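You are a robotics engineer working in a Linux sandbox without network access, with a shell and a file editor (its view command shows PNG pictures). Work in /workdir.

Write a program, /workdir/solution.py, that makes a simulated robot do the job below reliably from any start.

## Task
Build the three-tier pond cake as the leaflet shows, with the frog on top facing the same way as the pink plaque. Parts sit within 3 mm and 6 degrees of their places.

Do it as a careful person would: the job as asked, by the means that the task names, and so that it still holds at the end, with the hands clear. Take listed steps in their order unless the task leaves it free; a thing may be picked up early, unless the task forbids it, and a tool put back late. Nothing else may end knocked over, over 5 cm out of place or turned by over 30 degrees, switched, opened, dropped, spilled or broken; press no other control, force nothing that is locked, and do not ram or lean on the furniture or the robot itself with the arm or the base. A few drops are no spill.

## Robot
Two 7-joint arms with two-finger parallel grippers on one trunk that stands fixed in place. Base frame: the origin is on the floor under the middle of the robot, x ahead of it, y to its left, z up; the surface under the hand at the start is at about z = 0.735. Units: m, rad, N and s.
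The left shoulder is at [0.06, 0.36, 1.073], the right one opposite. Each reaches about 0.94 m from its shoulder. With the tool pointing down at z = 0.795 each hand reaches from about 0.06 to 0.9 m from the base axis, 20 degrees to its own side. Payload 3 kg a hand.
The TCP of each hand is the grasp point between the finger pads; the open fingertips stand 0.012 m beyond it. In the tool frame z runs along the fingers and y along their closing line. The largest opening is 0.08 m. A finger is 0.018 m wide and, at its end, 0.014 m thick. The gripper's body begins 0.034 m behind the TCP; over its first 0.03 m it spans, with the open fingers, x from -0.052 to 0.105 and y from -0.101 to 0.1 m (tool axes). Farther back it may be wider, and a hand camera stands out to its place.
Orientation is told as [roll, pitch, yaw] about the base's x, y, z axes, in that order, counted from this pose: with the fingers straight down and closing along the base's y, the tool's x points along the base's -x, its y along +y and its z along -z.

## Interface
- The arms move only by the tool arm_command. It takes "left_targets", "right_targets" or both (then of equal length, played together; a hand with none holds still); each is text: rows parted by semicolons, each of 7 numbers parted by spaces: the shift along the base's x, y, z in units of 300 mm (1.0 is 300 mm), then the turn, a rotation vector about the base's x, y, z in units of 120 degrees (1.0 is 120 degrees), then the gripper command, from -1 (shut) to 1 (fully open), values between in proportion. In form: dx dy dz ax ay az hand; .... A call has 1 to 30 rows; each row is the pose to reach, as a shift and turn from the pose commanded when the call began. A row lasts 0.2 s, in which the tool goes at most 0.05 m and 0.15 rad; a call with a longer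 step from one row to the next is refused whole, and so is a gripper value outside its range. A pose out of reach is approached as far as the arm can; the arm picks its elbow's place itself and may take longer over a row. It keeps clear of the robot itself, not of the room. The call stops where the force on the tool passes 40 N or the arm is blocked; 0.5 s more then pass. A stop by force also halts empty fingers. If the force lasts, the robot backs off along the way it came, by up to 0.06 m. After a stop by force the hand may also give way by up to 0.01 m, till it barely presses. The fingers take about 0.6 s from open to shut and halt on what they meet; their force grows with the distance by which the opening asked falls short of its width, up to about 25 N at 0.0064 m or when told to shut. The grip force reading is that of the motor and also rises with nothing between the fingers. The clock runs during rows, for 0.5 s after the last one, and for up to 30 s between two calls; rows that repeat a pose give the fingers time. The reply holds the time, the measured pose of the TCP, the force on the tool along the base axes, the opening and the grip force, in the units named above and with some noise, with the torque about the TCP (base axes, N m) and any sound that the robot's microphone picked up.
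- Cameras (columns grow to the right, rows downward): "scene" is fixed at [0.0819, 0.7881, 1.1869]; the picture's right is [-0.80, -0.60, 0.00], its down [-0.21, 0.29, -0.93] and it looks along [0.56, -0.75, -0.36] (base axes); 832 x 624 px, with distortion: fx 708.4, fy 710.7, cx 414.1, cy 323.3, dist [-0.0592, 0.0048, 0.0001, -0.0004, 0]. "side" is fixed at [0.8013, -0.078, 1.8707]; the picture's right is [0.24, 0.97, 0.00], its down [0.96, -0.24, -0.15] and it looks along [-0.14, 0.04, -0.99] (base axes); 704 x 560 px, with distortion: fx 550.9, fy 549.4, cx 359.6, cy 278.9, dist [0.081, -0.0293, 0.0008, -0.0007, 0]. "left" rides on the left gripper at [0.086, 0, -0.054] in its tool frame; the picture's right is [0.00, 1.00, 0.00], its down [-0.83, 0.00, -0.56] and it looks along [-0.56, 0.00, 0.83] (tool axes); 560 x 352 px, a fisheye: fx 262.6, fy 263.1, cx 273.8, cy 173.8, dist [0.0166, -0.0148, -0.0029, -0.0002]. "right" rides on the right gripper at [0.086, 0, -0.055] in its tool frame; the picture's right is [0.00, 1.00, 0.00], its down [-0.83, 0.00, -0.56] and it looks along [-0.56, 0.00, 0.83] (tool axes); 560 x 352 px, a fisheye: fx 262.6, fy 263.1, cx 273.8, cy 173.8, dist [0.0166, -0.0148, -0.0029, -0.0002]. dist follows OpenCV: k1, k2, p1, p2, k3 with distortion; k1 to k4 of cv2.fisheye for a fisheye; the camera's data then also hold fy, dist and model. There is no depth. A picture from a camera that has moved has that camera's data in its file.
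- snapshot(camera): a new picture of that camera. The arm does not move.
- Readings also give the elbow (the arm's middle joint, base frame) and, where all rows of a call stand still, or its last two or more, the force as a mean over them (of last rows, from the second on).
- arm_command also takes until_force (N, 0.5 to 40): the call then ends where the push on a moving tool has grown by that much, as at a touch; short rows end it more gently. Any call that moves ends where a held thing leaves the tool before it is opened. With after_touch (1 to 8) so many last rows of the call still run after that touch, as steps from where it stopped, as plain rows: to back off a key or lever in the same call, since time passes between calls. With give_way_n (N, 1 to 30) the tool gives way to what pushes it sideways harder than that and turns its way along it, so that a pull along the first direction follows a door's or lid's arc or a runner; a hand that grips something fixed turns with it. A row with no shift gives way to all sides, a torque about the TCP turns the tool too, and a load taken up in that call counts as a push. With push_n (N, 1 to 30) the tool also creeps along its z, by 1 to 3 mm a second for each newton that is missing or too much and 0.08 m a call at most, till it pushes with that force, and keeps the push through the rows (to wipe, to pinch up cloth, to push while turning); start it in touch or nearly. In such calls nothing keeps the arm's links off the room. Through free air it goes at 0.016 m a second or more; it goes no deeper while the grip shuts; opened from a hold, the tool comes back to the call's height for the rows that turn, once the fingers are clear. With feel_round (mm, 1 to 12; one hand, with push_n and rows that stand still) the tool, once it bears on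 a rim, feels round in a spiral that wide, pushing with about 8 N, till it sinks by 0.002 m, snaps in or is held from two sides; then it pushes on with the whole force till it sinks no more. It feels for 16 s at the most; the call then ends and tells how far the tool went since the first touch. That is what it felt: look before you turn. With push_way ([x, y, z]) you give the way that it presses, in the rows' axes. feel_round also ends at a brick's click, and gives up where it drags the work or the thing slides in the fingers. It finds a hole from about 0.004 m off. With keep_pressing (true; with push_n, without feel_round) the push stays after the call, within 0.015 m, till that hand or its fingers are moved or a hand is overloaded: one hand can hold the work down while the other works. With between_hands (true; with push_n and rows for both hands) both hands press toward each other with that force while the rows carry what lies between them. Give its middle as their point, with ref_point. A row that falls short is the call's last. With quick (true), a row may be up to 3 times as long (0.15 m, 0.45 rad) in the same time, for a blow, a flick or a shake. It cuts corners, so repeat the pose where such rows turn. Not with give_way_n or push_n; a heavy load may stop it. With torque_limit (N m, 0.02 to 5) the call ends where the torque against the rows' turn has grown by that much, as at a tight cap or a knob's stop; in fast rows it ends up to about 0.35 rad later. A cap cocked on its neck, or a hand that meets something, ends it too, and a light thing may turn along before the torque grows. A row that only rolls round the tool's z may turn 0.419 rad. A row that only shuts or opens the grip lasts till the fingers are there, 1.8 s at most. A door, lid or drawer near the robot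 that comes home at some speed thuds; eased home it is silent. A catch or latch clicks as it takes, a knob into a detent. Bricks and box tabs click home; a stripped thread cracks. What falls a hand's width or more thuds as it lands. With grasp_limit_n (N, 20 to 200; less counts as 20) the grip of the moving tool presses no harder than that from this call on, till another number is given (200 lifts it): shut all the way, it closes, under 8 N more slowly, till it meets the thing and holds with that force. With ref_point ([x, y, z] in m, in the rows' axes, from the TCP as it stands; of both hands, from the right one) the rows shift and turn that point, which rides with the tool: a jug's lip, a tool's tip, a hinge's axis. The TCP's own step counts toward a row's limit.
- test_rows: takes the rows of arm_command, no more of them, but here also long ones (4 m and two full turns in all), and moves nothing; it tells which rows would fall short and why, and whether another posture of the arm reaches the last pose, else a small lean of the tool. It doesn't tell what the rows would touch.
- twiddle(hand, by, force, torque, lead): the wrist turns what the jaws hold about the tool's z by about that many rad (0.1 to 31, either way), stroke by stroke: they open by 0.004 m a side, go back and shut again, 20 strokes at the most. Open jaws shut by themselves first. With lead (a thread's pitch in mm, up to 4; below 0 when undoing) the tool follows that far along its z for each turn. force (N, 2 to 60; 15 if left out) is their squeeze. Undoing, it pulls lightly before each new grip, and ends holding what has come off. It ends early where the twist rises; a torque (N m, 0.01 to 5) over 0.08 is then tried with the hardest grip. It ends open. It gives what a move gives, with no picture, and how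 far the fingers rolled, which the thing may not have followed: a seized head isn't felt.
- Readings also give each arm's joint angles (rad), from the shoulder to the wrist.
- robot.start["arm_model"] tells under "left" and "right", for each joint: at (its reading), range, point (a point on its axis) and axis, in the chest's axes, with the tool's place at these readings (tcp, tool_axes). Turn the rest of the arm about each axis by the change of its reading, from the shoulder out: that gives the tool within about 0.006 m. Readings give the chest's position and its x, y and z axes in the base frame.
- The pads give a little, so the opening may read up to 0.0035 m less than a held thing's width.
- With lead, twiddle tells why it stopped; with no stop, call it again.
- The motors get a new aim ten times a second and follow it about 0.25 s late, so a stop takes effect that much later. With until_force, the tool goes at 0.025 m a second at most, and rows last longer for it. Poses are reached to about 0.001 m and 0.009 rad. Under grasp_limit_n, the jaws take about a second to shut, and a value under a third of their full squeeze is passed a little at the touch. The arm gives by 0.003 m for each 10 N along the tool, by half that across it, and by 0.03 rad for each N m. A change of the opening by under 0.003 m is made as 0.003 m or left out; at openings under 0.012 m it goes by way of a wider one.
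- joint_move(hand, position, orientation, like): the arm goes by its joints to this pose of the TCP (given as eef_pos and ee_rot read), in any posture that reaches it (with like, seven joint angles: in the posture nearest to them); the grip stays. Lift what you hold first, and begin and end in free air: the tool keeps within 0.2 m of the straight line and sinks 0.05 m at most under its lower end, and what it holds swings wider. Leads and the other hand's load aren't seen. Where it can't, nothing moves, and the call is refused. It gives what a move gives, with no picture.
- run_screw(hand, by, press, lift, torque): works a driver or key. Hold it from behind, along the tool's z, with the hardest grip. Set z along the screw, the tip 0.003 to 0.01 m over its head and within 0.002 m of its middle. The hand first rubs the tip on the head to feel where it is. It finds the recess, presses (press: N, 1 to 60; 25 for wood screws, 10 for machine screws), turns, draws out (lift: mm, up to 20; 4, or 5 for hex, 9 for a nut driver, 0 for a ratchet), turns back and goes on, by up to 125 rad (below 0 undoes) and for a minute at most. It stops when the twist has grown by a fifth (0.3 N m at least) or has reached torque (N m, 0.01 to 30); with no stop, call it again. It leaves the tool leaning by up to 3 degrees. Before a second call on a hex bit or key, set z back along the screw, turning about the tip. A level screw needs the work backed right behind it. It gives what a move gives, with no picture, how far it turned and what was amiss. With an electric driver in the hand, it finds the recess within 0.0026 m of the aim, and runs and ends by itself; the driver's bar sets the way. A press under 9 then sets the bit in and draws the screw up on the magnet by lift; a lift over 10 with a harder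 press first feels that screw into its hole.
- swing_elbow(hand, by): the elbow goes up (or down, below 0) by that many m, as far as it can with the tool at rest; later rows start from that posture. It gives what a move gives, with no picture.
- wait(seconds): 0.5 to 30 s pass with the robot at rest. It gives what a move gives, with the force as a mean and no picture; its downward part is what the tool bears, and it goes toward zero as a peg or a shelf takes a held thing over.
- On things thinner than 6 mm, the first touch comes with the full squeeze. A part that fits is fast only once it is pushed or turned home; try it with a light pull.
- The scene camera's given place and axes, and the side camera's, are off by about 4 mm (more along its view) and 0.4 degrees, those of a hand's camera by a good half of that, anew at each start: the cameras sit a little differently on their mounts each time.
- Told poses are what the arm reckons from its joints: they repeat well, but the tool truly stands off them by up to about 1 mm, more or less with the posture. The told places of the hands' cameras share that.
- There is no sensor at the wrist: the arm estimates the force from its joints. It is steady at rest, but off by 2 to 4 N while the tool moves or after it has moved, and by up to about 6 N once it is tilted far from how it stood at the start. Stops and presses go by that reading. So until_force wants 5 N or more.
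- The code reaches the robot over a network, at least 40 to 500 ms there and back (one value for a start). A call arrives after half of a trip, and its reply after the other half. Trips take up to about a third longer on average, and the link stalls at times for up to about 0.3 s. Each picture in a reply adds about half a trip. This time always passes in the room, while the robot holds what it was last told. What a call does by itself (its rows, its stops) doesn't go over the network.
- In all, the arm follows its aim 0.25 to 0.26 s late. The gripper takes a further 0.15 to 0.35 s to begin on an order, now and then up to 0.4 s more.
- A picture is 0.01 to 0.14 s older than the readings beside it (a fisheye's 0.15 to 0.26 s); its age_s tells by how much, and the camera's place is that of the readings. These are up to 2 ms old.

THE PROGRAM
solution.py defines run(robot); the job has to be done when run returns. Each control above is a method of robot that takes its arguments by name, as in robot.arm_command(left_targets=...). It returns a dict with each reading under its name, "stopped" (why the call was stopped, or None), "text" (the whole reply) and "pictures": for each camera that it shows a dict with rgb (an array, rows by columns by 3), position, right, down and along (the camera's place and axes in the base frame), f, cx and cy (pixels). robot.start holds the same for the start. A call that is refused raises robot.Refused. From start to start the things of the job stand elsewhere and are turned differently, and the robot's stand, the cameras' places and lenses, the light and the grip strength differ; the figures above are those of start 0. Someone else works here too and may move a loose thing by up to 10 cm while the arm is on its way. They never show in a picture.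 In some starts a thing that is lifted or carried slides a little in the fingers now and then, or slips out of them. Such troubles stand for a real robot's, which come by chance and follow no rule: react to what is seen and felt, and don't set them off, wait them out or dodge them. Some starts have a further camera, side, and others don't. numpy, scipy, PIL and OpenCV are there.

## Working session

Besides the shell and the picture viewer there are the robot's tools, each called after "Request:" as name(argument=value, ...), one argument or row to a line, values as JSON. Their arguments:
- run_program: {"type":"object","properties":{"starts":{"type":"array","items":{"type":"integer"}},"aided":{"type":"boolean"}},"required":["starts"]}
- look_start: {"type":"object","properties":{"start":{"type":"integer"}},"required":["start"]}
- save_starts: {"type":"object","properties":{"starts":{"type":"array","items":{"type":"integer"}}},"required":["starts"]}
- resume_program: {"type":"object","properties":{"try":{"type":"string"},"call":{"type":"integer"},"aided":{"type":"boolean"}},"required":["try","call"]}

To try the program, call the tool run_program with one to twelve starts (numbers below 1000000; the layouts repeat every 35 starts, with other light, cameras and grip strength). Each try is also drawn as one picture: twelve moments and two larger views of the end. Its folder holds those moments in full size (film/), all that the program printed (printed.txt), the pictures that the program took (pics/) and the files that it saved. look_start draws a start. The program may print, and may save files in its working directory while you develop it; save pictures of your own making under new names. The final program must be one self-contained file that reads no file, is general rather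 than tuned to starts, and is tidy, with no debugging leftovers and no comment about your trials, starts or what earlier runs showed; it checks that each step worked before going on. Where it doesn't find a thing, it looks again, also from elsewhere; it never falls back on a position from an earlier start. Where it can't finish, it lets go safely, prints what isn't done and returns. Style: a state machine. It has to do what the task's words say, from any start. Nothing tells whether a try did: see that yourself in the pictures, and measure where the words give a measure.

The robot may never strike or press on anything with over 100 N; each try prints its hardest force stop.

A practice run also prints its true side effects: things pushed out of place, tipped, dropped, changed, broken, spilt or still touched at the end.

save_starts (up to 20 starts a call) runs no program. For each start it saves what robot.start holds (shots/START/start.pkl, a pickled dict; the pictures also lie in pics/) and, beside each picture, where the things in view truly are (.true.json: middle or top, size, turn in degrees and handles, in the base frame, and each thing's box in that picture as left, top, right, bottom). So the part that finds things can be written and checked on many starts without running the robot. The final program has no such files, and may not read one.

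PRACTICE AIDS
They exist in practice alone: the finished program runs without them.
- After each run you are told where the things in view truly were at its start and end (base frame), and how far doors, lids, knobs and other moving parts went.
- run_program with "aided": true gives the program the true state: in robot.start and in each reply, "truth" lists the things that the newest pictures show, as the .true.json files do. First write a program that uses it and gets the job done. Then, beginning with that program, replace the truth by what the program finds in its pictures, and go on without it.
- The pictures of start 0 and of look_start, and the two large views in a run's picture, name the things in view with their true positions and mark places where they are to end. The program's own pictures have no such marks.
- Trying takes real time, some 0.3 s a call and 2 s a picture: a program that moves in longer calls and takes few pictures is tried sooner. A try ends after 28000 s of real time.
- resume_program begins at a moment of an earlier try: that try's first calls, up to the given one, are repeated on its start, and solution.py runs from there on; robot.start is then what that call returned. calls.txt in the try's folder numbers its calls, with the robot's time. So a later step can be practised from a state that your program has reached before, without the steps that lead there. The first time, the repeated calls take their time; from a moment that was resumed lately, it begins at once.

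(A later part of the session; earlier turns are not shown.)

```bash
cd /workdir; grep -E '^\[' runs/029_start519013/trace.txt | grep -E 'approach|put_down|recover|relocate|replan|plan|finish|survey' | cut -c1-170 | tail -70; cat dev/tr.sh
```

```text
[26 t40 cpu8] survey 
[131 t242 cpu62] plan 
[131 t242 cpu63] approach lily pad left cost 2.2 [871.0, 125.3, 735.0] ax [0.0, 0.0, 1.0] yaw -0 tilt -24/-24 -> None
[145 t270 cpu63] put_down 
[148 t275 cpu63] plan 
[148 t275 cpu66] approach pillar left cost 1.4 [607.7, 345.5, 745.0] ax [0.95, 0.32, -0.0] yaw -72 tilt -0/0 -> None
[157 t291 cpu66] put_down 
[160 t296 cpu66] plan 
[160 t296 cpu69] approach pillar left cost 1.6 [470.6, 240.5, 745.0] ax [1.0, 0.0, 0.0] yaw 0 tilt 29/-61 -> [-30.0, -30.0]
[183 t329 cpu70] plan 
[183 t329 cpu72] approach pillar left cost 3.8 [929.8, 206.1, 735.0] ax [0.0, 0.0, 1.0] yaw -0 tilt -36/-36 -> [30.0, -30.0]
[206 t362 cpu73] plan 
[206 t362 cpu75] approach pillar left cost 2.0 [925.8, 373.9, 735.0] ax [0.0, 0.0, 1.0] yaw -0 tilt -36/-36 -> [30.0, 30.0]
[227 t391 cpu76] plan 
[227 t391 cpu78] approach pillar left cost 0.0 [673.1, 197.5, 735.0] ax [0.0, 0.0, 1.0] yaw -0 tilt -0/-0 -> [-30.0, 30.0]
[247 t418 cpu79] plan 
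[247 t418 cpu81] approach bulrush right cost 0.9 [749.0, -360.6, 741.0] ax [0.0, 0.0, 1.0] yaw 0 tilt -24/-24 -> [-75.0, -47.0]
[268 t452 cpu83] plan 
[268 t452 cpu84] approach bulrush right cost 0.7 [748.5, -232.9, 741.0] ax [0.0, 0.0, 1.0] yaw 0 tilt 12/12 -> [-89.0, 0.0]
[288 t482 cpu86] plan 
[288 t482 cpu87] approach bulrush right cost 0.7 [748.4, -297.2, 741.0] ax [0.0, 0.0, 1.0] yaw 0 tilt -0/-0 -> [-75.0, 47.0]
[309 t511 cpu89] plan 
[309 t511 cpu92] approach pink lily right cost 2.7 [569.5, -199.3, 748.5] ax [-0.99, 0.17, -0.0] yaw 80 tilt -12/-12 -> None
[321 t533 cpu94] put_down 
[324 t538 cpu94] plan 
[324 t538 cpu96] approach pink lily right cost 1.3 [800.9, -379.8, 774.0] ax [0.0, 0.0, -1.0] yaw 51 tilt -0/-0 -> None
[335 t559 cpu97] put_down 
[338 t564 cpu97] plan 
[338 t564 cpu100] approach pink lily right cost 3.2 [521.5, -154.6, 774.0] ax [0.0, 0.0, -1.0] yaw 105 tilt -12/-12 -> None
[349 t586 cpu102] put_down 
[352 t591 cpu102] plan 
[352 t591 cpu105] approach pink lily left cost 0.8 [657.0, 212.5, 774.0] ax [0.0, 0.0, -1.0] yaw -105 tilt -0/-0 -> None
[366 t617 cpu106] put_down 
[369 t622 cpu106] plan 
[369 t622 cpu109] approach pink lily left cost 0.8 [520.8, -155.3, 774.0] ax [0.0, 0.0, -1.0] yaw -90 tilt -0/-0 -> None
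[380 t641 cpu110] put_down 
[383 t647 cpu110] plan 
[383 t647 cpu113] approach pink lily left cost 0.8 [656.7, 212.7, 774.0] ax [0.0, 0.0, -1.0] yaw -90 tilt -0/-0 -> None
[394 t663 cpu114] put_down 
[397 t668 cpu114] plan 
[397 t668 cpu117] approach pink lily left cost 0.8 [521.0, -155.1, 774.0] ax [0.0, 0.0, -1.0] yaw -90 tilt -0/-0 -> None
[409 t687 cpu118] put_down 
[412 t692 cpu118] plan 
[412 t692 cpu120] approach pink lily left cost 1.5 [508.3, 210.2, 748.5] ax [-0.26, 0.97, 0.0] yaw 15 tilt -44/46 -> [-15.0, -88.0]
[416 t700 cpu121] plan 
[416 t700 cpu122] approach pink lily left cost 1.5 [500.1, 208.8, 748.5] ax [-0.32, 0.95, 0.0] yaw -161 tilt -44/46 -> [-15.0, -88.0]
[438 t732 cpu126] plan 
[438 t732 cpu127] approach pink lily right cost 1.2 [802.5, -446.9, 735.0] ax [0.0, 0.0, 1.0] yaw -125 tilt 22/22 -> [-15.0, 88.0]
[458 t769 cpu131] plan 
[458 t769 cpu132] approach yellow lily right cost 0.3 [521.4, -248.2, 735.0] ax [0.0, 0.0, 1.0] yaw -74 tilt -12/-12 -> [57.0, -68.0]
[478 t800 cpu136] plan 
[478 t800 cpu137] approach yellow lily left cost 0.3 [489.1, -62.1, 735.0] ax [0.0, 0.0, 1.0] yaw 40 tilt -0/-0 -> [57.0, 68.0]
[500 t836 cpu141] plan 
[500 t836 cpu142] approach middle tier left cost 0.0 [755.4, 302.0, 735.0] ax [0.0, 0.0, 1.0] yaw 3 tilt -0/-0 -> None
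[512 t852 cpu143] put_down 
[515 t857 cpu143] plan 
[515 t857 cpu144] approach lily pad left cost 0.9 [509.8, 132.0, 735.0] ax [0.0, 0.0, 1.0] yaw 0 tilt -12/-12 -> None
[527 t874 cpu144] put_down 
[530 t879 cpu144] plan 
[530 t879 cpu145] approach middle tier left cost 0.0 [749.1, 385.4, 735.0] ax [0.0, 0.0, 1.0] yaw 0 tilt -0/-0 -> None
[542 t896 cpu146] put_down 
[545 t901 cpu146] plan 
[545 t901 cpu147] approach middle tier left cost 0.0 [720.9, 317.7, 735.0] ax [0.0, 0.0, 1.0] yaw 0 tilt -0/-0 -> None
[554 t912 cpu148] put_down 
[557 t917 cpu148] plan 
[557 t917 cpu149] finish 
#!/bin/bash
# usage: tr.sh run first last  -> the trace between these calls
awk -v a=$2 -v b=$3 '/^\[/{n=substr($1,2)+0} n>=a&&n<=b' /workdir/runs/$1/trace.txt | sed 's/\.0\b//g; s/, / /g; s/ cpu[0-9]*//; s/^ *//; s/ax \[0 0 1\] //; s/ lean 0 spin -\?0//' | cut -c1-${W:-150}
```

```bash
cd /workdir; wc -l src/*.py; cat src/h_*.py
```

```text
   110 src/a_base.py
   122 src/b_view.py
   131 src/c_shape.py
   146 src/d_fit.py
   174 src/e_parts.py
   178 src/f_arm.py
   467 src/g_world.py
   419 src/h_plan.py
   429 src/i_job.py
  2176 total


# ---------------------------------------------------------------- room to move

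# The hand in its tool frame.
FINGER = Shape([block((-9, 9), (0, 14), (-6, 12)), block((-10, 10), (4, 20), (-16, -6)),
                block((-11, 11), (8, 26), (-34, -16))]).surface(5 * MM)
PALM = Shape([block((-22, 22), (-102, 102), (-110, -34)), block((-52, -22), (-25, 25), (-82, -43)),
              block((75, 112), (-15, 15), (-82, -50)), block((22, 80), (-8, 8), (-105, -65))]).surface(9 * MM)
CUFF = Shape([drum(50, -170, -105), block((-25, 25), (-95, 95), (-170, -105))]).surface(18 * MM)
PALM_GAP, LEAST_PALM_GAP = 6 * MM, 2 * MM
CAMERA = np.array([0.086, 0, -0.054])
CAMERA_SIGHT = np.array([-np.sin(22 * DEG), 0, np.cos(22 * DEG)])
TRUNK_X = 0.178
HOVER = 0.045            # how far over its work a hand stops to look
HEADROOM = 0.12          # how far a hand must be able to rise from its work
PARKED = {"left": frame((0.38, 0.50, 1.12), tool_axes(0, 0)), "right": frame((0.40, -0.36, 1.12), tool_axes(0, 0))}
OTHER = dict(zip(HANDS, HANDS[::-1]))
BALL_RADII = np.array([0.06, 0.065, 0.06, 0.05, 0.065, 0.065, 0.13])


def fingers(opening):
    one = FINGER + (0, opening / 2, 0)
    return np.r_[one, one * (1, -1, 1)]


def arm_balls(hand, links):
    """The middles of the balls that cover an arm from its wrist to its elbow."""
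    along, outward = links.fore_axes[..., 0], SIDE[hand] * links.fore_axes[..., 1]
    wrist, elbow = links.wrist, links.elbow
    return np.stack([links.flange, wrist, wrist + 0.07 * outward, wrist + 0.06 * outward - 0.12 * along,
                     (2 * wrist + elbow) / 3, (wrist + 2 * elbow) / 3, elbow], -2)


def outer_points(hand, links):
    """Points along the whole of an arm and its hand."""
    palm = apply(links.tool, np.array([(0.02, -0.07, -0.06), (0.02, 0.07, -0.06)]))
    return np.concatenate([arm_balls(hand, links), palm], -2)


def blocked_sight(terrain, eyes, point):
    """From which of these eyes something stands in the way to the point."""
    line = point + np.linspace(0.1, 0.9, 24)[:, None] * (eyes[..., None, :] - point)
    return (line[..., 2] < terrain.top(line)).any(-1)


class Space:
    """The room that an arm has while the other is parked. Only the fingers may come near the target."""

    def __init__(self, hand, terrain, target=None, palm_gap=PALM_GAP):
        self.hand, self.others, self.palm_gap = hand, terrain, palm_gap
        self.terrain = terrain.with_things([target]) if target else terrain
        other = OTHER[hand]
        self.parked = outer_points(other, links_at(other, angles_for(other, PARKED[other])[0]))

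    def _arm_clear(self, angles, margin=0.022):
        links = links_at(self.hand, angles)
        balls = arm_balls(self.hand, links)
        clear = (balls[:, :3, 0] > TRUNK_X + margin).all(1)
        for ball, radius in zip(balls.swapaxes(0, 1), BALL_RADII):
            clear &= ball[:, 2] - radius > self.terrain.top(ball, radius + margin)
        apart = np.linalg.norm(outer_points(self.hand, links)[:, :, None] - self.parked, axis=-1)
        return clear & (apart.min((1, 2)) > 0.15 + margin)

    def hand_clear(self, tools, opening, beside=0.0):
        """Which of the tool frames leave the hand its least gaps to all things, and so much more beside them."""
        clear = np.ones(len(tools), bool)
        for terrain, points, radius, height in ((self.others, fingers(opening), 2 * MM, 2.2 * MM),
                                                (self.terrain, CUFF, 14 * MM, 8 * MM),
                                                (self.terrain, PALM, self.palm_gap, 3 * MM)):
            clear[clear] = terrain.under(apply(tools[clear], points), radius + beside, height)
        return clear

    def rate(self, tools, opening, watched=None):
        """How awkward each tool frame is for working at the watched point; infinite where it won't do."""
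        angles, fit = angles_for(self.hand, tools)
        if fit.any():
            fit[fit] = self._arm_clear(angles[fit])
            fit[fit] = self.hand_clear(tools[fit], opening)
        costs = np.full(len(tools), np.inf)
        if fit.any():
            tools, angles = tools[fit], angles[fit]
            raised, reached = angles_for(self.hand, shifted(tools, UP * HEADROOM))
            reached &= (abs(raised - angles).max(1) < 0.9) & self._arm_clear(raised)
            _, rise, dip, roll, bend, twist = angles.T
            posture = (0.2 * abs(roll) + 0.05 * abs(twist) + 0.5 * (bend < 0.5) + 3 * np.maximum(0.7 - rise - dip, 0)
                       + 4 * np.maximum(-SIDE[self.hand] * tools[:, 1, 3] - 0.1, 0))
            cramped = sum(cost * ~self.hand_clear(tools, opening, beside * MM)
                          for beside, cost in ((2, 1.5), (6, 0.4), (12, 0.4)))
            eyes = apply(tools, CAMERA[None])[:, 0] + UP * HOVER
            blind = 0 if watched is None else 2 * blocked_sight(self.others, eyes, watched)
            costs[fit] = np.where(reached, posture + cramped + blind, np.inf)
        return costs

    def passable(self, first, last, opening, load):
        """Whether the arm's joints may go straight from the first angles to the last, with these points in the hand."""
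        angles = np.linspace(first, last, int(abs(last - first).max() / 0.05) + 3)
        tools = links_at(self.hand, angles).tool
        return (self._arm_clear(angles, 0.01).all() and self.hand_clear(tools, opening, -CELL).all()
                and self.terrain.low.under(apply(tools, np.r_[load, fingers(opening), PALM]), 18 * MM, 15 * MM).all())

    def route(self, start, goal, opening, load, low=False):
        """The tool frame to which the arm first rises, and its angles along a way from there to over the goal."""
        for most, bends in itertools.product((np.inf, HEADROOM - HOVER), ((0, 0), (0, 1), (1, 0), (1, 1), (2, 2))):
            for rise in (0, 0.03, 0.06, 0.1, 0.14, 0.19, 0.25, 0.32):
                level = min(start[2, 3], goal[2, 3]) + rise
                out, back = (self._way_out(end, level, most)[:bend + 1] for end, bend in zip((start, goal), bends))
                angles, reached = angles_for(self.hand, np.array(out + back[:2][::-1]))
                reached[0] = level <= start[2, 3] or abs(links_at(self.hand, angles[0]).tool - out[0]).max() < 0.004
                if reached.all() and all(self.passable(*leg, opening, load) for leg in zip(angles, angles[1:])):
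                    sloped = self._kept_low(start, level, angles, opening, load) if low else None
                    return sloped or (out[0], angles)
        raise NoWay(f"there is no free way for the {self.hand} arm")

    def _kept_low(self, start, level, angles, opening, load):
        """The same way, climbing on a slope so that a part is no higher than need be; None if that isn't free."""
        for lift, share in itertools.product((0.025, 0.04, 0.055, 0.08), (0.75, 0.5, 0.3)):
            lifted = shifted(start, UP * lift)
            first, crest = angles_for(self.hand, lifted)[0], angles[0] + share * (angles[1] - angles[0])
            if lifted[2, 3] < level - 0.02 and self.passable(first, crest, opening, load):
                return lifted, np.r_[[first, crest], angles[1:]]
        return None

    def _way_out(self, tool, level, most):
        """Tool frames: up to the level, by so much at most; toward the middle of the arm's range; and that middle."""
        middle = frame((0.5, SIDE[self.hand] * 0.22, 1.08), tool_axes(0, 0))
        rise, inward = max(level - tool[2, 3], 0), 0.12 * unit((middle - tool)[:3, 3] * (1, 1, 0))
        return [shifted(tool, UP * min(rise, most)), shifted(tool, UP * rise + inward), middle]


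# ---------------------------------------------------------------- plans

YAWS = np.arange(24) * 15 * DEG
TILTS = np.array([0, -12, 12, -24, 22, 29, -36, 36, -44, 42, -50, -56]) * DEG
FINE_TILTS = np.arange(-57, 46, 3) * DEG
VIEW_TILTS = np.array([0, -15, 15, 28]) * DEG
SHALLOW = 0.006
TIP_ROOM = 0.0025
MOST_SET_DOWNS = 3
GRIP_PLAYS = np.array([0.012, 0.006])
SKEWS = np.array([0, 15, -15, 30, -30, 45, -45, 90, 78, -78, 62, -62]) * DEG


@dataclass
class Move:
    """Taking a part with the tool at one frame and letting it go at another: at a seat, or on the table."""
    cost: float
    hand: str
    part: Thing
    pick: np.ndarray
    place: np.ndarray
    opening: float
    seat: Seat = None
    changes: int = 0         # how often its place has been planned anew with the part in the hand


def tilt_cost(tilt):
    return abs(tilt) * (1.5 if tilt > 0 else 1.0)


def grips(part, skew, raised):
    """The width between the jaws, and the ways to take the part: where along its axis, and how far short of it."""
    kind = part.kind
    low, high = kind.body
    if abs(skew) > 1:
        span = high * abs(np.sin(skew)) + kind.width / 2 * np.cos(skew)
        return span, [(span / 2 / abs(np.sin(skew)), 0)]
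    if part.upright or not kind.topples:
        return kind.width, [(kind.grip, 0), (max(kind.grip, high - 0.011 + raised), SHALLOW)]
    if part.lying and not skew:
        return kind.width, [(kind.grip, 0), (low + 0.008, 0)]
    return kind.width * np.cos(skew) + (high - low) * abs(np.sin(skew)), [((low + high) / 2, 0)]


def pick_batches(space, part, skews, tilts=TILTS, raised=0.0, offsets=(0,)):
    """Batches of tool frames round the part, with their costs and the opening. A skew grips a lying part askew."""
    axis = part.pose[:3, 2]
    if part.lying:
        bearings = bearing_of(axis) + np.array([[0], [np.pi]])
    else:
        bearings = YAWS[None] + bearing_of(part.pose[:3, 0] if part.kind.keyed else part.middle - SHOULDERS[space.hand])
    if not (part.lying and part.kind.topples):
        skews = offsets = (0,)
    lowest = space.others.top(part.middle) + 0.012 * np.cos(tilts) + 0.009 * abs(np.sin(tilts)) + TIP_ROOM + raised
    for skew in skews:
        width, ways = grips(part, skew, raised)
        wanting, axes = np.ones((len(tilts), len(bearings)), bool), tool_axes(bearings + skew, tilts[:, None, None])
        for (place, short), play, offset in itertools.product(ways, GRIP_PLAYS[GRIP_PLAYS < WIDE - width], offsets):
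            point = part.pose[:3, 3] + axis * place
            lifts = np.maximum(lowest - point[2], 0)[:, None, None, None]
            points = point + UP * lifts + offset * heading(bearings + skew)
            tools = (frame(points, axes) @ frame(-UP * short))[wanting]
            costs = space.rate(tools.reshape(-1, 4, 4), width + play, part.middle + UP * part.kind.width / 2)
            costs = costs.reshape(tools.shape[:2]) + 2 * abs(skew) + 200 * (GRIP_PLAYS[0] - play + short + abs(offset))
            for (row, column), batch, cost in zip(np.argwhere(wanting), tools, costs):
                if np.isfinite(cost).any():
                    wanting[row, column] = False
                    yield batch, cost + tilt_cost(tilts[row]), width + play


def picks(space, part, skews=(0,)):
    """The usual grips of the part, the best first; where it stands too tight for those, higher ones in finer steps."""
    batches = (list(pick_batches(space, part, skews))
               or pick_batches(space, part, skews, FINE_TILTS, 3.5 * MM, (0, 5 * MM, -5 * MM)))
    return sorted(batches, key=lambda batch: batch[1].min())


def follow(tool, planned, part):
    """The tool frame moved along with a part from its planned pose to its present one."""
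    column = 2 if part.lying else 0
    before, after = (bearing_of(thing.pose[:3, column]) for thing in (planned, part))
    rotation = turn(UP * (after - before) * (part.lying or part.kind.keyed))
    return frame(part.middle + rotation @ (tool[:3, 3] - planned.middle), rotation @ tool[:3, :3])


def centred(grip, kind):
    """A part's pose in the tool's frame once the jaws have pushed its axis into their middle plane."""
    axis, point = grip[:3, 2], grip[:3, 3] + kind.grip * grip[:3, 2]
    rotation = turn(np.cross(axis, unit(axis * (1, 0, 1)))) @ grip[:3, :3]
    return frame(point * (1, 0, 1) - kind.grip * rotation[:, 2], rotation)


def seat_places(space, seat, goal, hold, opening):
    """The tool's frames, and their costs, that put a part held like this into its seat, for each turn of it."""
    tools = spun(goal, YAWS) @ hold
    return tools, space.rate(tools, opening, goal[:3, 3] + UP * (seat.kind.pin + 4 * MM))


def allowed_turns(kind):
    """Which of the 24 turns of a part leave it right for its seat."""
    return np.cos(2 * np.pi * YAWS / kind.repeat) > 0.9999 if kind.keyed else np.ones(len(YAWS), bool)


@dataclass
class Planner:
    """Chooses grips, places and viewpoints. The luck in its choices keeps it from repeating a plan that has failed."""
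    world: World
    arms: dict
    random: np.random.Generator
    luck: float = 0.0
    palm_gap: float = PALM_GAP

    def _spaces(self, part, but):
        terrain = self.world.terrain(but=[but])
        return [Space(hand, terrain, part, self.palm_gap) for hand in HANDS]

    def _extra(self, hand, shape):
        return self.luck * self.random.random(shape) + 0.2 * self.arms[hand].at(PARKED[hand], 0.01, 0.1)

    def direct(self, part, seats, stands_for=None):
        """For each of these seats to which the part can go straight, the best move."""
        best = {}
        for space in self._spaces(part, stands_for or part):
            for tools, costs, opening in picks(space, part):
                hold = np.linalg.inv(part.pose) @ tools[0]
                allowed = allowed_turns(part.kind)[np.arange(len(YAWS)) - np.arange(len(tools))[:, None]]
                for seat in seats:
                    least = best[seat].cost if seat in best else np.inf
                    if hold[2, 2] >= -0.35 or costs.min() >= least:
                        continue
                    places, place_costs = seat_places(space, seat, self.world.seat_pose(seat), hold, opening)
                    total = costs[:, None] + place_costs + self._extra(space.hand, allowed.shape)
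                    total[~allowed] = np.inf
                    pick, place = np.unravel_index(total.argmin(), total.shape)
                    if total.min() < least:
                        best[seat] = Move(total.min(), space.hand, part, tools[pick], places[place], opening, seat)
        return best

    def free_spots(self, part):
        """The roomiest spots of the table."""
        points = map_points(2)
        bare = self.world.terrain(but=[part]).top(points) < TABLE_Z + 1 * MM
        room = ndimage.distance_transform_edt(bare) * 2 * CELL
        handy = np.minimum(room, 0.1) - 0.2 * np.hypot(points[..., 0] - 0.55, abs(points[..., 1]) - 0.25)
        usable = self.world.over_table(points, 0.025 + part.kind.footprint) & (room > 0.008 + part.kind.footprint)
        return list(itertools.islice(peaks((handy + 1) * usable, points, 0.07, 0), 10))

    @staticmethod
    def set_downs(space, kind, grip, opening, spots):
        """Ways to put a part, held like this, on the table: cost, tool frame and the part as it will rest."""
        upright = np.arctan2(-grip[0, 2], -grip[2, 2])
        leans = np.array([0, 90, -90, 77, -77, 103, -103, 180]) * DEG
        tilts = wrap(upright + leans) if abs(grip[1, 2]) < 0.9 else TILTS[:3]
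        for spot, tilt in itertools.product(spots, tilts[abs(tilts) < 70 * DEG]):
            tools = frame(rotation=tool_axes(YAWS[::2], tilt))
            pose = tools[0] @ grip
            if 0.27 < abs(pose[2, 2]) < 0.99 or not kind.topples and pose[2, 2] < 0.99:
                continue
            low = min(apply(pose, kind.shape.hull)[:, 2].min() + kind.fringe * (abs(pose[2, 2]) < 0.5),
                      apply(tools[0], fingers(opening))[:, 2].min() - TIP_ROOM)
            middles = apply(tools @ grip, UP[None] * np.mean(kind.body))[:, 0]
            tools = shifted(tools, spot - middles * (1, 1, 0) - UP * low)
            costs = space.rate(tools, opening, spot + UP * 0.02) + tilt_cost(tilt)
            for index in np.argsort(costs)[:np.isfinite(costs).sum()]:
                yield costs[index], tools[index], at_rest(Thing(kind, tools[index] @ grip))

    def onward(self, move, tool, seats):
        """A new end for a move whose part is held by the tool at this frame: one of the seats, or else the table."""
        part, hold = move.part, np.linalg.inv(move.part.pose) @ tool
        space, move = Space(move.hand, self.world.terrain(but=[part])), replace(move, changes=move.changes + 1)
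        for seat in seats if hold[2, 2] < -0.35 else ():
            places, costs = seat_places(space, seat, self.world.seat_pose(seat), hold, move.opening)
            costs = np.where(allowed_turns(part.kind), costs + self._extra(move.hand, len(costs)), np.inf)
            if np.isfinite(costs).any():
                return replace(move, place=places[costs.argmin()], seat=seat)
        spots = self.random.permutation(self.free_spots(part)) if move.changes > 2 else self.free_spots(part)
        ways = self.set_downs(space, part.kind, np.linalg.inv(hold), move.opening, spots)
        return next((replace(move, place=place, seat=None) for _, place, _ in ways), None)

    def _table_moves(self, part):
        """Moves that put the part on a free spot, each with the part as it will rest there."""
        spots = self.free_spots(part)
        options = [(costs.min(), space, tools[costs.argmin()], opening) for space in self._spaces(part, part)
                   for tools, costs, opening in picks(space, part, SKEWS)]
        options.sort(key=lambda option: option[0] + self._extra(option[1].hand, ()))
        for pick_cost, space, pick, opening in options:
            grip = np.linalg.inv(pick) @ part.pose
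            for cost, place, rested in self.set_downs(Space(space.hand, space.others), part.kind, grip, opening, spots):
                yield Move(pick_cost + cost, space.hand, part, pick, place, opening), rested

    def by_the_rack(self, part, seats):
        """A move that stands a lying part up in a hole from where it can go straight to a seat, or None."""
        moves = self.direct(part, self.world.free_holes(part.kind)).values() if part.lying else ()
        return next((move for move in sorted(moves, key=lambda move: move.cost)
                     if self.direct(Thing(part.kind, self.world.seat_pose(move.seat)), seats, stands_for=part)), None)

    def by_the_table(self, part, seats):
        """A move to the table from where the part can go straight to one of the seats, or None."""
        tried, found = [], []
        for move, rested in self._table_moves(part):
            if not rested.upside_down and not any(alike(rested, other, 0.02, 25 * DEG) for other in tried):
                tried.append(rested)
                onward = [other.cost for other in self.direct(rested, seats, stands_for=part).values()]
                found += [(move.cost + min(onward) + rested.upright, move)] if onward else []
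            if len(found) > 3 or len(tried) > 40:
                break
        return min(found, key=lambda item: item[0])[1] if found else None

    def aside(self, part):
        """A move of the part to a free spot elsewhere, or None. If it can be helped, it won't be upside down there."""
        spare = None
        for move, rested in self._table_moves(part):
            if gap(rested.middle, part.middle) > 0.06 or part.upside_down and not rested.upside_down:
                if not rested.upside_down:
                    return move
                spare = spare or move
        return spare

    def _shared_out(self, parts, seats):
        """The direct moves with which most of the parts get a seat each; the nearest seats are left for the others."""
        options = [self.direct(part, [seat for seat in seats if seat.kind is part.kind]) for part in parts]
        spare = [100 + 100 * self.world.seat_pose(seat)[0, 3] for seat in seats]
        costs = [[moves[seat].cost if seat in moves else cost + 100 * (seat.kind is not part.kind)
                  for seat, cost in zip(seats, spare)] for part, moves in zip(parts, options)]
        pairs = zip(*linear_sum_assignment(np.reshape(costs, (len(parts), len(seats)))))
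        return [options[row][seats[column]] for row, column in pairs if costs[row][column] < 100]

    def _detour(self, part, seats):
        """A first move for a part that can't go straight to any of the seats, or None."""
        seats = [seat for seat in seats if seat.kind is part.kind]
        move = self.by_the_rack(part, seats) or self.by_the_table(part, seats)
        if not move and part.lying:
            move = self.by_the_table(part, self.world.rack_seats(part.kind))
        return move or (self.aside(part) if part.upside_down else None)

    def _gets_boxed_in(self, part):
        """Whether no hand will get at the part where it is, once the cake has grown."""
        world = self.world
        step = next(seat.step for seat in world.seats if seat.kind is part.kind)
        built = [Thing(seat.kind, world.seat_pose(seat)) for seat in world.seats if seat.step <= step]
        terrain = world.furniture.with_things([world.cake, world.racks, world.leaflet] + built)
        return not any(next(pick_batches(Space(hand, terrain, part), part, SKEWS), None) for hand in HANDS)

    def _rescue(self):
        """A move that takes a part away from the cake's side while that is still possible, or None."""
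        near = [part for part in self.world.loose(*PARTS) if part.set_downs < MOST_SET_DOWNS
                and part.pose[2, 3] < TABLE_Z + 0.04 and gap(part.middle, self.world.cake.middle) < 0.3]
        return next(filter(None, (self.aside(part) for part in near if self._gets_boxed_in(part))), None)

    def _progress(self, seats):
        """A move toward filling one of these seats. The hardest go first, while the cake has most room."""
        parts = [part for part in self.world.loose(*PARTS) if any(seat.kind is part.kind for seat in seats)]
        moves = self._shared_out(parts, seats)
        stuck = [part for part in parts if all(move.part is not part for move in moves)]
        for part in stuck:
            can_wait = part.upright and moves
            if not can_wait and part.set_downs < 2 * MOST_SET_DOWNS and (move := self._detour(part, seats)):
                return move
        if moves:
            return max(moves, key=lambda move: move.cost + 5 * (not move.part.upright) - 4 * self._extra(move.hand, ()))
        others = [other for other in self.world.loose(*PARTS) if other not in parts]
        near = [other for other in others if any(gap(other.middle, part.middle) < 0.2 for part in parts)]
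        near.sort(key=lambda other: min(gap(other.middle, part.middle) for part in parts))
        fresh = [part for part in parts + near if part.set_downs < MOST_SET_DOWNS]
        return next(filter(None, map(self.aside, sorted(fresh, key=lambda part: part.set_downs))), None)

    def next_move(self, seats):
        """The move to make next, or None. The palm comes closer than usual to things only where it has to."""
        tight = replace(self, palm_gap=LEAST_PALM_GAP)
        return self._rescue() or tight._rescue() or self._progress(seats) or tight._progress(seats)

    def viewpoint(self, point, distance, terrain, sights, hands=HANDS, yaw=None, tilts=VIEW_TILTS):
        """The hand and the tool frame from which to look at a point from about this distance, or None."""
        yaws, tilts, farther, askance = grid(YAWS, tilts, [1, 1.15, 1.3], [0, -0.45, 0.45]).reshape(-1, 4).T
        axes = tool_axes(yaws, tilts)
        eyes = point - (distance * farther)[:, None] * unit(axes @ CAMERA_SIGHT + askance[:, None] * axes[..., 1])
        tools, best = frame(eyes - axes @ CAMERA, axes), (np.inf, None)
        hidden = np.any([blocked_sight(sights, eyes, point + shift) for shift in square(0.01, 0.01)[::2]], 0)
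        for hand in hands:
            turned = abs(wrap(yaws - (yaw_of(self.arms[hand].tool) + np.pi if yaw is None else yaw)))
            costs = (abs(tilts) * 2 + (farther - 1) * 5 + abs(askance) * 6 + turned * (0.2 if yaw is None else 1.5)
                     + 3 * self._extra(hand, len(tools)) + np.where(hidden, np.inf, 0)
                     + 4 * max(-SIDE[hand] * point[1], 0))
            space = Space(hand, terrain)
            for some in np.array_split(np.argsort(costs), 24):
                if costs[some[0]] < best[0]:
                    total = costs[some] + space.rate(tools[some], WIDE)
                    best = min(best, (total.min(), (hand, tools[some[total.argmin()]])), key=lambda item: item[0])
        return best[1]
```

```bash
cd /workdir; cat src/i_job.py
```

```text
# ---------------------------------------------------------------- the job

# Where the hands look from at first, and where they look from next if that doesn't show all.
OVERVIEWS = (((0.42, 0.26), (0.42, -0.33)), ((0.56, 0.14), (0.56, -0.22)), ((0.36, 0.14), (0.36, -0.22)))
# The rounds of a search: the rows and columns of its raster over the table, and the distance to look from.
SEARCHES = ((2, 4, 0.27), (6, 12, 0.24), (7, 14, 0.16))
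# Where to try again when a pin has met the rim: millimetres along and across the camera's view.
PECKS = ((0, 0), (0, 0), (-2, 0), (2, 0), (-4, 0), (0, 2), (0, -2), (4, 0),
         (-2.5, 2.5), (-2.5, -2.5), (2.5, 2.5), (2.5, -2.5))
# The middle tier has four feet, so that its turn (in degrees) is tried as well.
TIER_PECKS = ((0, 0, 0), *((*at, spin) for at in PECKS[1:4] + PECKS[5:7] for spin in (0, -2.5, 2.5)),
              (0, 0, -5), (0, 0, 5))
# A camera less than this far over a thing shows neither its holes nor how far away it is.
GRAZING = 0.025
MOST_SETBACKS, MOST_PLANS = 25, 120


class Job:
    """The state machine. Each state is a method that returns the next one."""

    def __init__(self, robot):
        self.robot = robot
        self.arms = {hand: Arm(robot, hand) for hand in HANDS}
        self.arm = self.arms["left"]
        self.world = self.move = None
        self.grip = None         # a held part's pose in the tool's frame
        self.firm = None         # the direction in which that pose is sure
        self.clues = []          # where parts were last known to be before they went missing
        self.plans = self.setbacks = self.setbacks_in_a_row = self.pecks = 0

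    def run(self):
        state = self.orient
        while state:
            try:
                state = state()
            except (Trouble, ValueError, self.robot.Refused) as trouble:
                print(f"Setback: {trouble}")
                self.setbacks += 1
                self.setbacks_in_a_row += 1
                state = self.recover if self.setbacks <= MOST_SETBACKS + 3 else self.report

    # ---- what the states have in common

    @property
    def planner(self):
        return Planner(self.world, self.arms, np.random.default_rng(self.setbacks), 0.6 * self.setbacks_in_a_row)

    def travel(self, hand, goal, terrain, opening=None):
        """Parks the other arm, then takes this one up, across and down to the goal."""
        if not self.arms[OTHER[hand]].at(PARKED[OTHER[hand]], 0.02, 0.2):
            self._follow_route(OTHER[hand], PARKED[OTHER[hand]], terrain, None)
        self._follow_route(hand, goal, terrain, opening)

    def _follow_route(self, hand, goal, terrain, opening):
        arm = self.arm = self.arms[hand]
        loaded = self.grip is not None and hand == self.move.hand
        load = apply(self.grip, self.move.part.kind.shape.hull) if loaded else np.zeros((0, 3))
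        opening = None if loaded else opening
        if not arm.at(goal, 0.01, 0.2):
            start, angles = Space(hand, terrain).route(arm.tool, goal, max(arm.opening, opening or 0), load,
                                                       low=loaded and self.move.part.kind.topples)
            arm.go(start)
            for leg in zip(angles, angles[1:]):
                arm.swing(*leg)
        if opening and abs(opening - arm.asked) > 1 * MM:
            arm.set_jaws(opening)
        arm.go(goal)

    def look_at(self, point, distance, but=(), **wishes):
        """A list with a new view of the point from about this distance; empty if no camera gets there."""
        terrain = self.world.terrain_unseen(self.carried)
        found = self.planner.viewpoint(point, distance, terrain, self.world.terrain([*but, *self.carried]), **wishes)
        if not found:
            return []
        try:
            self.travel(*found, terrain, WIDE)
        except NoWay:
            return []
        return [self.arm.look()]

    def checked(self, view):
        """The view, provided that it shows the cake where it is known to be."""
        if view.eye[2] > self.world.rim(self.world.seats[0]) + GRAZING and self.world.lacks(view, self.world.cake):
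            raise Trouble("the cake is not where it was")
        return view

    @property
    def carried(self):
        return [] if self.grip is None else [self.move.part]

    def lose(self, part):
        print(f"The {part.kind.name} is not where it should be.")
        self.clues.append(part.middle)
        self.setbacks_in_a_row += 1
        self.world.forget(part)
        return self.survey

    def held(self):
        """The held part, at its present pose."""
        self.move.part.pose = self.arm.tool @ self.grip
        if self.arm.opening < 0.3 * self.move.part.kind.width:
            raise Trouble(f"the {self.move.part.kind.name} has slipped out")
        return self.move.part

    def over_seat(self, height):
        """The tool frame that holds the part's foot so high over the rim of its seat."""
        goal = self.world.in_seat(self.move.seat, self.move.place @ self.grip)
        return shifted(goal @ np.linalg.inv(self.grip), UP * (self.move.part.kind.pin + height))

    # ---- finding things

    def orient(self):
        """Finds the cake from high up, the racks to its right and the leaflet behind those, in a widening search."""
        views, yaws = [], np.arange(-20, 21, 4) * DEG
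        for places, reach in zip(OVERVIEWS, (0.05, 0.15, 0.25)):
            for arm, (x, y) in zip(self.arms.values(), places):
                arm.jump(angles_for(arm.hand, frame((x, y, 1.12), tool_axes(0, 0)))[0])
                views.append(arm.look())
            cake = find_cake(views)
            racks = cake and find_fixture(views, RACKS, cake.pose[:3, 3] + (0, -0.285, 0), yaws, reach)
            leaflet = racks and find_fixture(views, LEAFLET, racks.pose[:3, 3] + (0.19, 0.03, 0), yaws, reach)
            if leaflet:
                self.world = World(cake, racks, leaflet)
                return self.calibrate
        raise Trouble("the cake, the racks and the leaflet are not all in sight")

    def calibrate(self):
        """Looks at the cake from three sides with each hand, which tells how it stands and how the camera sits."""
        cake = self.world.cake
        for hand, arm in self.arms.items():
            views = [view for yaw in SIDE[hand] * np.array([60, -30, -130]) * DEG
                     for view in self.look_at(cake.pose[:3, 3] + UP * 0.075, 0.175, hands=[hand], yaw=yaw)]
            if len(views) > 1:
                cake.pose, mount = calibrate(views, CAKE.shape, turn_cake(views, cake.pose))
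            if len(views) < 2 or any(judge([view], CAKE.shape, cake.pose).quality < CAKE.least for view in views):
                self.world = None
                raise Trouble("the close views of the cake don't agree")
            arm.camera = arm.camera @ mount
        return self.survey

    def survey(self):
        """Looks for the missing parts: first where they were last, then ever more closely all over the table."""
        world, views = self.world, []
        clues = [np.r_[clue[:2], world.floor().top(clue)] for clue in self.clues]
        rounds = [(clues, 0.22)] * bool(clues) + [(world.raster(rows, columns), far) for rows, columns, far in SEARCHES]
        for index, (points, distance) in enumerate(rounds):
            if not any(map(world.missing, PARTS)):
                break
            for point in points:
                if not world.clear_views(views, point, 1.2 * distance if len(points) > 10 else 0.8 * distance):
                    views += map(self.checked, self.look_at(point + UP * 0.02, distance))
            if views and not world.parts:
                world.refit_fixtures(views)
            for part in world.loose(*PARTS) if points is clues else ():
                if any(world.lacks(view, part) for view in views):
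                    world.forget(part)
            for examine, kind in itertools.product((self._examine, self._examine_propped)[:index + 1], PARTS):
                for spot in world.spots(views, kind) if world.missing(kind) else ():
                    if world.missing(kind) and not world.taken(spot) and (part := examine(views, kind, spot)):
                        world.parts.append(part)
        self.clues = []
        return self.plan

    def _look_closely(self, kind, spot, yaw):
        return self.look_at(spot + UP * 0.025, 0.13 if kind.topples else 0.2, yaw=yaw)

    def _examine(self, views, kind, spot):
        """The part at a spot, or None. A doubtful match counts if a close look from another side bears it out."""
        world, first, yaw = self.world, None, None
        for view in world.clear_views(views, spot, kind.sight, kind.grip)[:1]:
            match = world.identify([view], kind, spot)
            if match.quality < 0.55 * kind.least:
                return None
            spot = np.r_[Thing(kind, match.pose).middle[:2], spot[2]]
            match = max(match, world.identify([view], kind, spot), key=lambda match: match.quality)
            first, yaw = Thing(kind, match.pose), yaw_of(view.tool) + np.pi / 2
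            if match.quality > 1.25 * kind.least:
                return first
        for view in self._look_closely(kind, spot, yaw):
            views.append(view)
            match = world.identify([view], kind, spot)
            if match.quality > kind.least:
                second = Thing(kind, match.pose)
                if match.quality > 1.25 * kind.least or first and alike(second, first, 4 * MM, 15 * DEG):
                    return second
        return None

    def _examine_propped(self, views, kind, spot):
        """The part that leans on something at a spot, or None. Only views from several sides tell how it leans."""
        for look in range(3):
            near = self.world.clear_views(views, spot, kind.sight, kind.grip)[:3]
            if near:
                match = self.world.identify(near, kind, spot, propped=True)
                if match.quality < 0.55 * kind.least:
                    break
                if look and len(near) > 1 and match.quality > kind.least:
                    return Thing(kind, match.pose)
                spot = np.r_[Thing(kind, match.pose).middle[:2], spot[2]]
            if look < 2:
                views += self._look_closely(kind, spot, yaw_of(self.arm.tool) + np.pi / 2)
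        return None

    # ---- moving one part

    def plan(self):
        seats = self.world.open_seats()
        self.plans += 1
        if not seats:
            return self.inspect if self.setbacks_in_a_row < 2 else self.finish
        self.move = self.plans < MOST_PLANS and self.planner.next_move(seats)
        if not self.move:
            print(f"Step {seats[0].step} can't be done: a part is missing or can't be got at.")
            return self.finish
        return self.approach

    def approach(self):
        """Goes over the part and sees that it and its neighbours still lie as planned."""
        world, move, part = self.world, self.move, self.move.part
        self.travel(move.hand, shifted(move.pick, UP * HOVER), world.terrain(), move.opening)
        view, planned = self.checked(self.arm.look()), Thing(part.kind, part.pose)
        for other in () if self.setbacks_in_a_row else world.loose(*PARTS):
            if other is not part and gap(other.middle, part.middle) < 0.13 and world.lacks(view, other):
                return self.lose(other)
        views = [view] if world.shows(view, part) else self.look_at(part.middle, 0.15, but=[part])
        match = views and world.find_again(views[0], part)
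        if not match or match.quality < 0.8 * part.kind.least:
            return self.lose(part)
        part.pose = match.pose
        if not alike(part, planned, 5 * MM, 10 * DEG):
            return self.plan
        move.pick = follow(move.pick, planned, part)
        return self.grasp

    def grasp(self):
        """Lowers the open jaws round the part, looks once more and shuts them."""
        world, arm, move, part = self.world, self.arms[self.move.hand], self.move, self.move.part
        self.travel(move.hand, shifted(move.pick, UP * HOVER), world.terrain(), move.opening)
        if not arm.feel_to(move.pick, 9, 5 * MM):
            raise Trouble(f"the hand met something on its way down to the {part.kind.name}")
        arm.settle(move.pick)
        view = arm.look()
        if view.eye[2] > part.middle[2] + GRAZING and world.shows(view, part):
            match = world.confirm(view, part, 4 * MM)
            seen = Thing(part.kind, match.pose)
            if match.quality < 0.6 * part.kind.least or not alike(seen, part, 6 * MM, 15 * DEG):
                raise Trouble(f"the {part.kind.name} is not between the fingers")
            if not alike(seen, part, 2.5 * MM, 6 * DEG):
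                arm.settle(follow(move.pick, part, seen))
                part.pose = seen.pose
        arm.set_jaws(0)
        if arm.opening < 0.3 * part.kind.width or move.seat and abs(arm.opening - part.kind.width) > 6 * MM:
            raise Trouble(f"the jaws did not shut rightly on the {part.kind.name}")
        self.grip, self.firm = np.linalg.inv(arm.tool) @ part.pose, arm.tool[2, :3]
        if move.seat:
            self.grip = centred(self.grip, part.kind)
        return self.carry

    def carry(self):
        """Takes the part over its place: higher than all that sits on the cake, and with the camera over the seat."""
        world, move = self.world, self.move
        terrain, goal = world.terrain(but=[move.part]), shifted(move.place, UP * 0.02)
        if move.seat:
            rim, eye = world.rim(move.seat), apply(self.over_seat(0), CAMERA[None])[0, 2]
            tallest = terrain.top(world.cake.middle, 0.1) if move.seat.step else rim
            goal = self.over_seat(max(0.022, tallest + 0.01 - rim, rim + 2 * GRAZING - eye))
        self.travel(move.hand, goal, terrain)
        self.held()
        self.pecks = 0
        return self.align if move.seat else self.put_down

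    def align(self):
        """Measures the part and its seat in one picture and brings the one just over the other."""
        world, arm, move = self.world, self.arm, self.move
        for _ in range(4):
            view, part = arm.look(), self.held()
            match = find_in_hand(view, part, arm.tool[:3, :3] @ self.firm, world.things(but=[part]))
            if match.quality > 0.7 * part.kind.least:
                part.pose, self.grip = match.pose, np.linalg.inv(arm.tool) @ match.pose
            if view.eye[2] > world.rim(move.seat) + GRAZING and not world.refit(view, world.carrier(move.seat)):
                raise Trouble(f"the {move.seat.carrier.name} is not where it should be")
            goal = self.over_seat(4 * MM)
            space = Space(move.hand, world.terrain(but=[part]))
            if not space.hand_clear(self.over_seat(-part.kind.pin / 2)[None], move.opening)[0]:
                raise Trouble(f"the {part.kind.name} is held so that the hand would hit the cake")
            if arm.at(goal, 1.5 * MM, 0.03):
                break
            arm.go(at_height(goal, max(goal[2, 3], arm.tool[2, 3] - 0.003)))
            if arm.tool[2, 3] > goal[2, 3] + 3 * MM and not arm.feel_to(goal, 9, 5 * MM):
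                raise Trouble(f"the {part.kind.name} met something over its seat")
            arm.settle(goal)
        return self.insert

    def insert(self):
        """Lowers the part by feel. On the rim it lifts it again, for another look or a try close by."""
        arm, move, pin = self.arm, self.move, self.move.part.kind.pin
        pecks = TIER_PECKS if move.part.kind is MIDDLE_TIER else [(*at, 0) for at in PECKS]
        (along, across, spin), seat = pecks[self.pecks], self.world.seat_pose(move.seat)[:3, 3]
        aside = (along * np.cross(arm.tool[:3, 1], UP) + across * arm.tool[:3, 1]) * MM
        nudge = standing(*seat + aside, spin * DEG) @ frame(-seat)
        arm.settle(nudge @ self.over_seat(3 * MM))
        for _ in range(2):
            arm.feel_to(nudge @ self.over_seat(-pin - 1.5 * MM), 6, 2 * MM)
            left = self.held().pose[2, 3] - seat[2]
            if not 1.5 * MM < left < pin - 2 * MM:
                break
        if left < pin / 2:
            return self.release
        self.pecks += 1
        if abs(left - pin) > 2 * MM:
            self.grip = np.linalg.inv(arm.tool) @ shifted(move.part.pose, UP * (pin - left))
            self.firm = arm.tool[2, :3]
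        arm.lift(5 * MM)
        if self.pecks == len(pecks):
            raise Trouble(f"the {move.part.kind.name} does not go into its seat")
        return self.align if self.pecks % 7 == 1 else self.insert

    def put_down(self):
        self.arm.feel_to(self.move.place, 6, 3 * MM)
        return self.release

    def release(self):
        arm, move, part = self.arm, self.move, self.held()
        arm.set_jaws(move.opening)
        self.grip = None
        part.pose = self.world.in_seat(move.seat, part.pose) if move.seat else at_rest(part).pose
        arm.lift(HOVER)
        if move.seat and move.seat.step:
            return self.verify
        part.set_downs += 1
        return self.plan

    def verify(self):
        """Sees that the part has stayed in its seat."""
        world, seat, part = self.world, self.move.seat, self.move.part
        match = self._seen_seated(self.arm.look(), seat, part)
        if not match or not alike(Thing(part.kind, match.pose), part, SEATED_SHIFT, SEATED_TURN):
            for view in self.look_at(part.middle, 0.15, but=[part], yaw=yaw_of(self.arm.tool) + np.pi / 2):
                match = self._seen_seated(view, seat, part)
        if not match:
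            return self.lose(part)
        part.pose = match.pose
        world.open_seats()
        if seat.part is not part:
            raise Trouble(f"the {part.kind.name} does not sit right")
        self.setbacks_in_a_row = 0
        return self.plan

    def _seen_seated(self, view, seat, part):
        world = self.world
        if self.checked(view).eye[2] > world.rim(seat) + GRAZING:
            world.refit(view, world.carrier(seat))
        part.pose = world.in_seat(seat, part.pose)
        match = world.confirm(view, part, 4 * MM)
        return match if match.quality > 0.7 * part.kind.least and match.shown > 0.2 else None

    # ---- trouble, and the end

    def recover(self):
        """Lifts the hand clear, with the part if it still holds that."""
        arm = self.arm
        arm.rest()
        if not self.world:
            return self.orient
        if self.carried and arm.opening < 0.3 * self.move.part.kind.width:
            self.move.part.pose, self.grip = arm.tool @ self.grip, None
            self.lose(self.move.part)
        if not self.carried and arm.asked == 0:
            arm.set_jaws(self.move.opening)
        arm.lift(np.clip(1.05 - arm.tool[2, 3], 0, 0.06))
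        return self.relocate

    def relocate(self):
        """Sees from above where the cake stands now."""
        world, cake = self.world, self.world.cake
        if self.setbacks >= MOST_SETBACKS:
            return self.replan if self.carried else self.finish
        keep_level = any(not part.kind.topples for part in self.carried)
        views, tilts = [], [tilt_of(self.arm.tool)] if keep_level else VIEW_TILTS
        for yaw in (yaw_of(self.arm.tool) + np.pi, yaw_of(self.arm.tool) + np.pi / 2):
            views += self.look_at(cake.middle + UP * 0.1, 0.3, but=world.seated(),
                                  hands=[self.arm.hand], yaw=yaw, tilts=tilts)
            if self.carried:
                self.held()
            if not views or world.refit(views[0], cake, strictness=1):
                break
        else:
            if not world.find_cake_again(views):
                raise Trouble("the cake is not in sight")
        return self.replan if self.carried else self.survey

    def replan(self):
        """Finds another end for the move: the same seat once more, else a rack's hole, the table or what lies below."""
        world, arm, move, part = self.world, self.arm, self.move, self.held()
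        seats = [move.seat] * (bool(move.seat) and move.changes < 1) + world.free_holes(part.kind) * (move.changes < 2)
        self.move = self.planner.onward(move, arm.tool, seats) if move.changes < 5 else None
        if self.move:
            return self.carry
        self.move = replace(move, place=at_height(arm.tool, TABLE_Z + 0.014), seat=None)
        return self.put_down

    def inspect(self):
        """Looks the cake over from two sides, and closely at each part that seems to be gone."""
        world = self.world
        views = [view for hand in HANDS for view in self.look_at(
            world.cake.pose[:3, 3] + UP * 0.17, 0.2, but=world.seated(), hands=[hand], yaw=-SIDE[hand] * 90 * DEG)]
        for part in world.seated():
            if any(world.lacks(view, part) for view in views):
                if any(world.lacks(view, part) for view in self.look_at(part.middle, 0.15, but=[part])):
                    return self.lose(part)
        return self.finish

    def finish(self):
        if self.world:
            self.travel(self.arm.hand, PARKED[self.arm.hand], self.world.terrain_unseen())
        return self.report

    def report(self):
        if not self.world:
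            print("Not done: all steps of the leaflet.")
        elif empty := [f"{seat.kind.name} (step {seat.step})" for seat in self.world.seats if not seat.part]:
            print(f"Not done: {', '.join(empty)}.")
        else:
            print("The pond cake is built.")


def run(robot):
    Job(robot).run()
```

```bash
cd /workdir; W=150 dev/tr.sh 029_start519013 309 416 | grep -v ^identify | grep -vE '^\[[0-9]+ t[0-9]+\] (plan|verify|release) *$' | head -130
```

```text
[309 t511] approach pink lily right cost 2.7 [569.5 -199.3 748.5] ax [-0.99 0.17 -0] yaw 80 tilt -12/-12 -> None
confirm pink lily q 0.61 shown 1.00 d [0 0.3 0] foot [0 0.3 0]
[313 t521] grasp 
confirm pink lily q 0.81 shown 1.00 d [0 0.2 0] foot [0.1 0.3 0] lean 0.2 spin -0
opening 34.3
[317 t527] carry 
[321 t533] put_down 
[324 t538] approach pink lily right cost 1.3 [800.9 -379.8 774] ax [0 0 -1] yaw 51 tilt -0/-0 -> None
confirm pink lily q 0.94 shown 1.00 d [-0.2 0.1 -0] foot [-0.2 0.1 -0] lean 0 spin 72
[329 t549] grasp 
confirm pink lily q 0.87 shown 0.97 d [2.3 -0.8 0] foot [2.3 -0.8 0] lean 0 spin 37
opening 26.2
[332 t554] carry 
[335 t559] put_down 
[338 t564] approach pink lily right cost 3.2 [521.5 -154.6 774] ax [0 0 -1] yaw 105 tilt -12/-12 -> None
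confirm pink lily q 0.81 shown 1.00 d [0.7 0.2 0] foot [0.7 0.2 0] lean 0 spin 64
[342 t571] grasp 
confirm pink lily q 1.03 shown 0.97 d [-0.1 0.1 0] foot [-0.1 0.1 0]
opening 26.1
[345 t577] carry 
[349 t586] put_down 
[352 t591] approach pink lily left cost 0.8 [657 212.5 774] ax [0 0 -1] yaw -105 tilt -0/-0 -> None
confirm pink lily q 0.85 shown 1.00 d [0.2 0.2 0] foot [0.2 0.2 0] lean 0 spin -2
[359 t606] grasp 
confirm pink lily q 0.80 shown 0.96 d [-0.3 -2 0] foot [-0.3 -2 0]
opening 26.8
[362 t611] carry 
[366 t617] put_down 
[369 t622] approach pink lily left cost 0.8 [520.8 -155.3 774] ax [0 0 -1] yaw -90 tilt -0/-0 -> None
confirm pink lily q 0.85 shown 1.00 d [-0.1 0.5 0] foot [-0.1 0.5 0] lean 0 spin -67
[373 t629] grasp 
confirm pink lily q 0.84 shown 0.97 d [1.2 -1.2 0] foot [1.2 -1.2 0] lean 0 spin 72
opening 26.2
[376 t634] carry 
[380 t641] put_down 
[383 t647] approach pink lily left cost 0.8 [656.7 212.7 774] ax [0 0 -1] yaw -90 tilt -0/-0 -> None
confirm pink lily q 0.86 shown 1.00 d [-0.2 -0.4 0] foot [-0.2 -0.4 0] lean 0 spin 4
[387 t652] grasp 
confirm pink lily q 0.77 shown 0.96 d [-0.2 -1.7 0] foot [-0.2 -1.7 0] lean 0 spin 37
opening 26.8
[390 t657] carry 
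[394 t663] put_down 
[397 t668] approach pink lily left cost 0.8 [521 -155.1 774] ax [0 0 -1] yaw -90 tilt -0/-0 -> None
confirm pink lily q 0.80 shown 1.00 d [0.3 0 0] foot [0.3 0 0] lean 0 spin -76
[401 t674] grasp 
confirm pink lily q 0.82 shown 0.97 d [0.6 -0.5 0] foot [0.6 -0.5 0] lean 0 spin 36
opening 26.6
[405 t680] carry 
[409 t687] put_down 
[412 t692] approach pink lily left cost 1.5 [508.3 210.2 748.5] ax [-0.26 0.97 0] yaw 15 tilt -44/46 -> [-15 -88]
confirm pink lily q 0.38 shown 0.98 d [-5.3 -0.8 0] foot [-4.7 -0.7 -0] lean 1.3 spin -38
[416 t700] approach pink lily left cost 1.5 [500.1 208.8 748.5] ax [-0.32 0.95 0] yaw -161 tilt -44/46 -> [-15 -88]
confirm pink lily q 0.60 shown 1.00 d [0.5 0.3 0] foot [-0.3 0 -0] lean 1.8 spin -3
```

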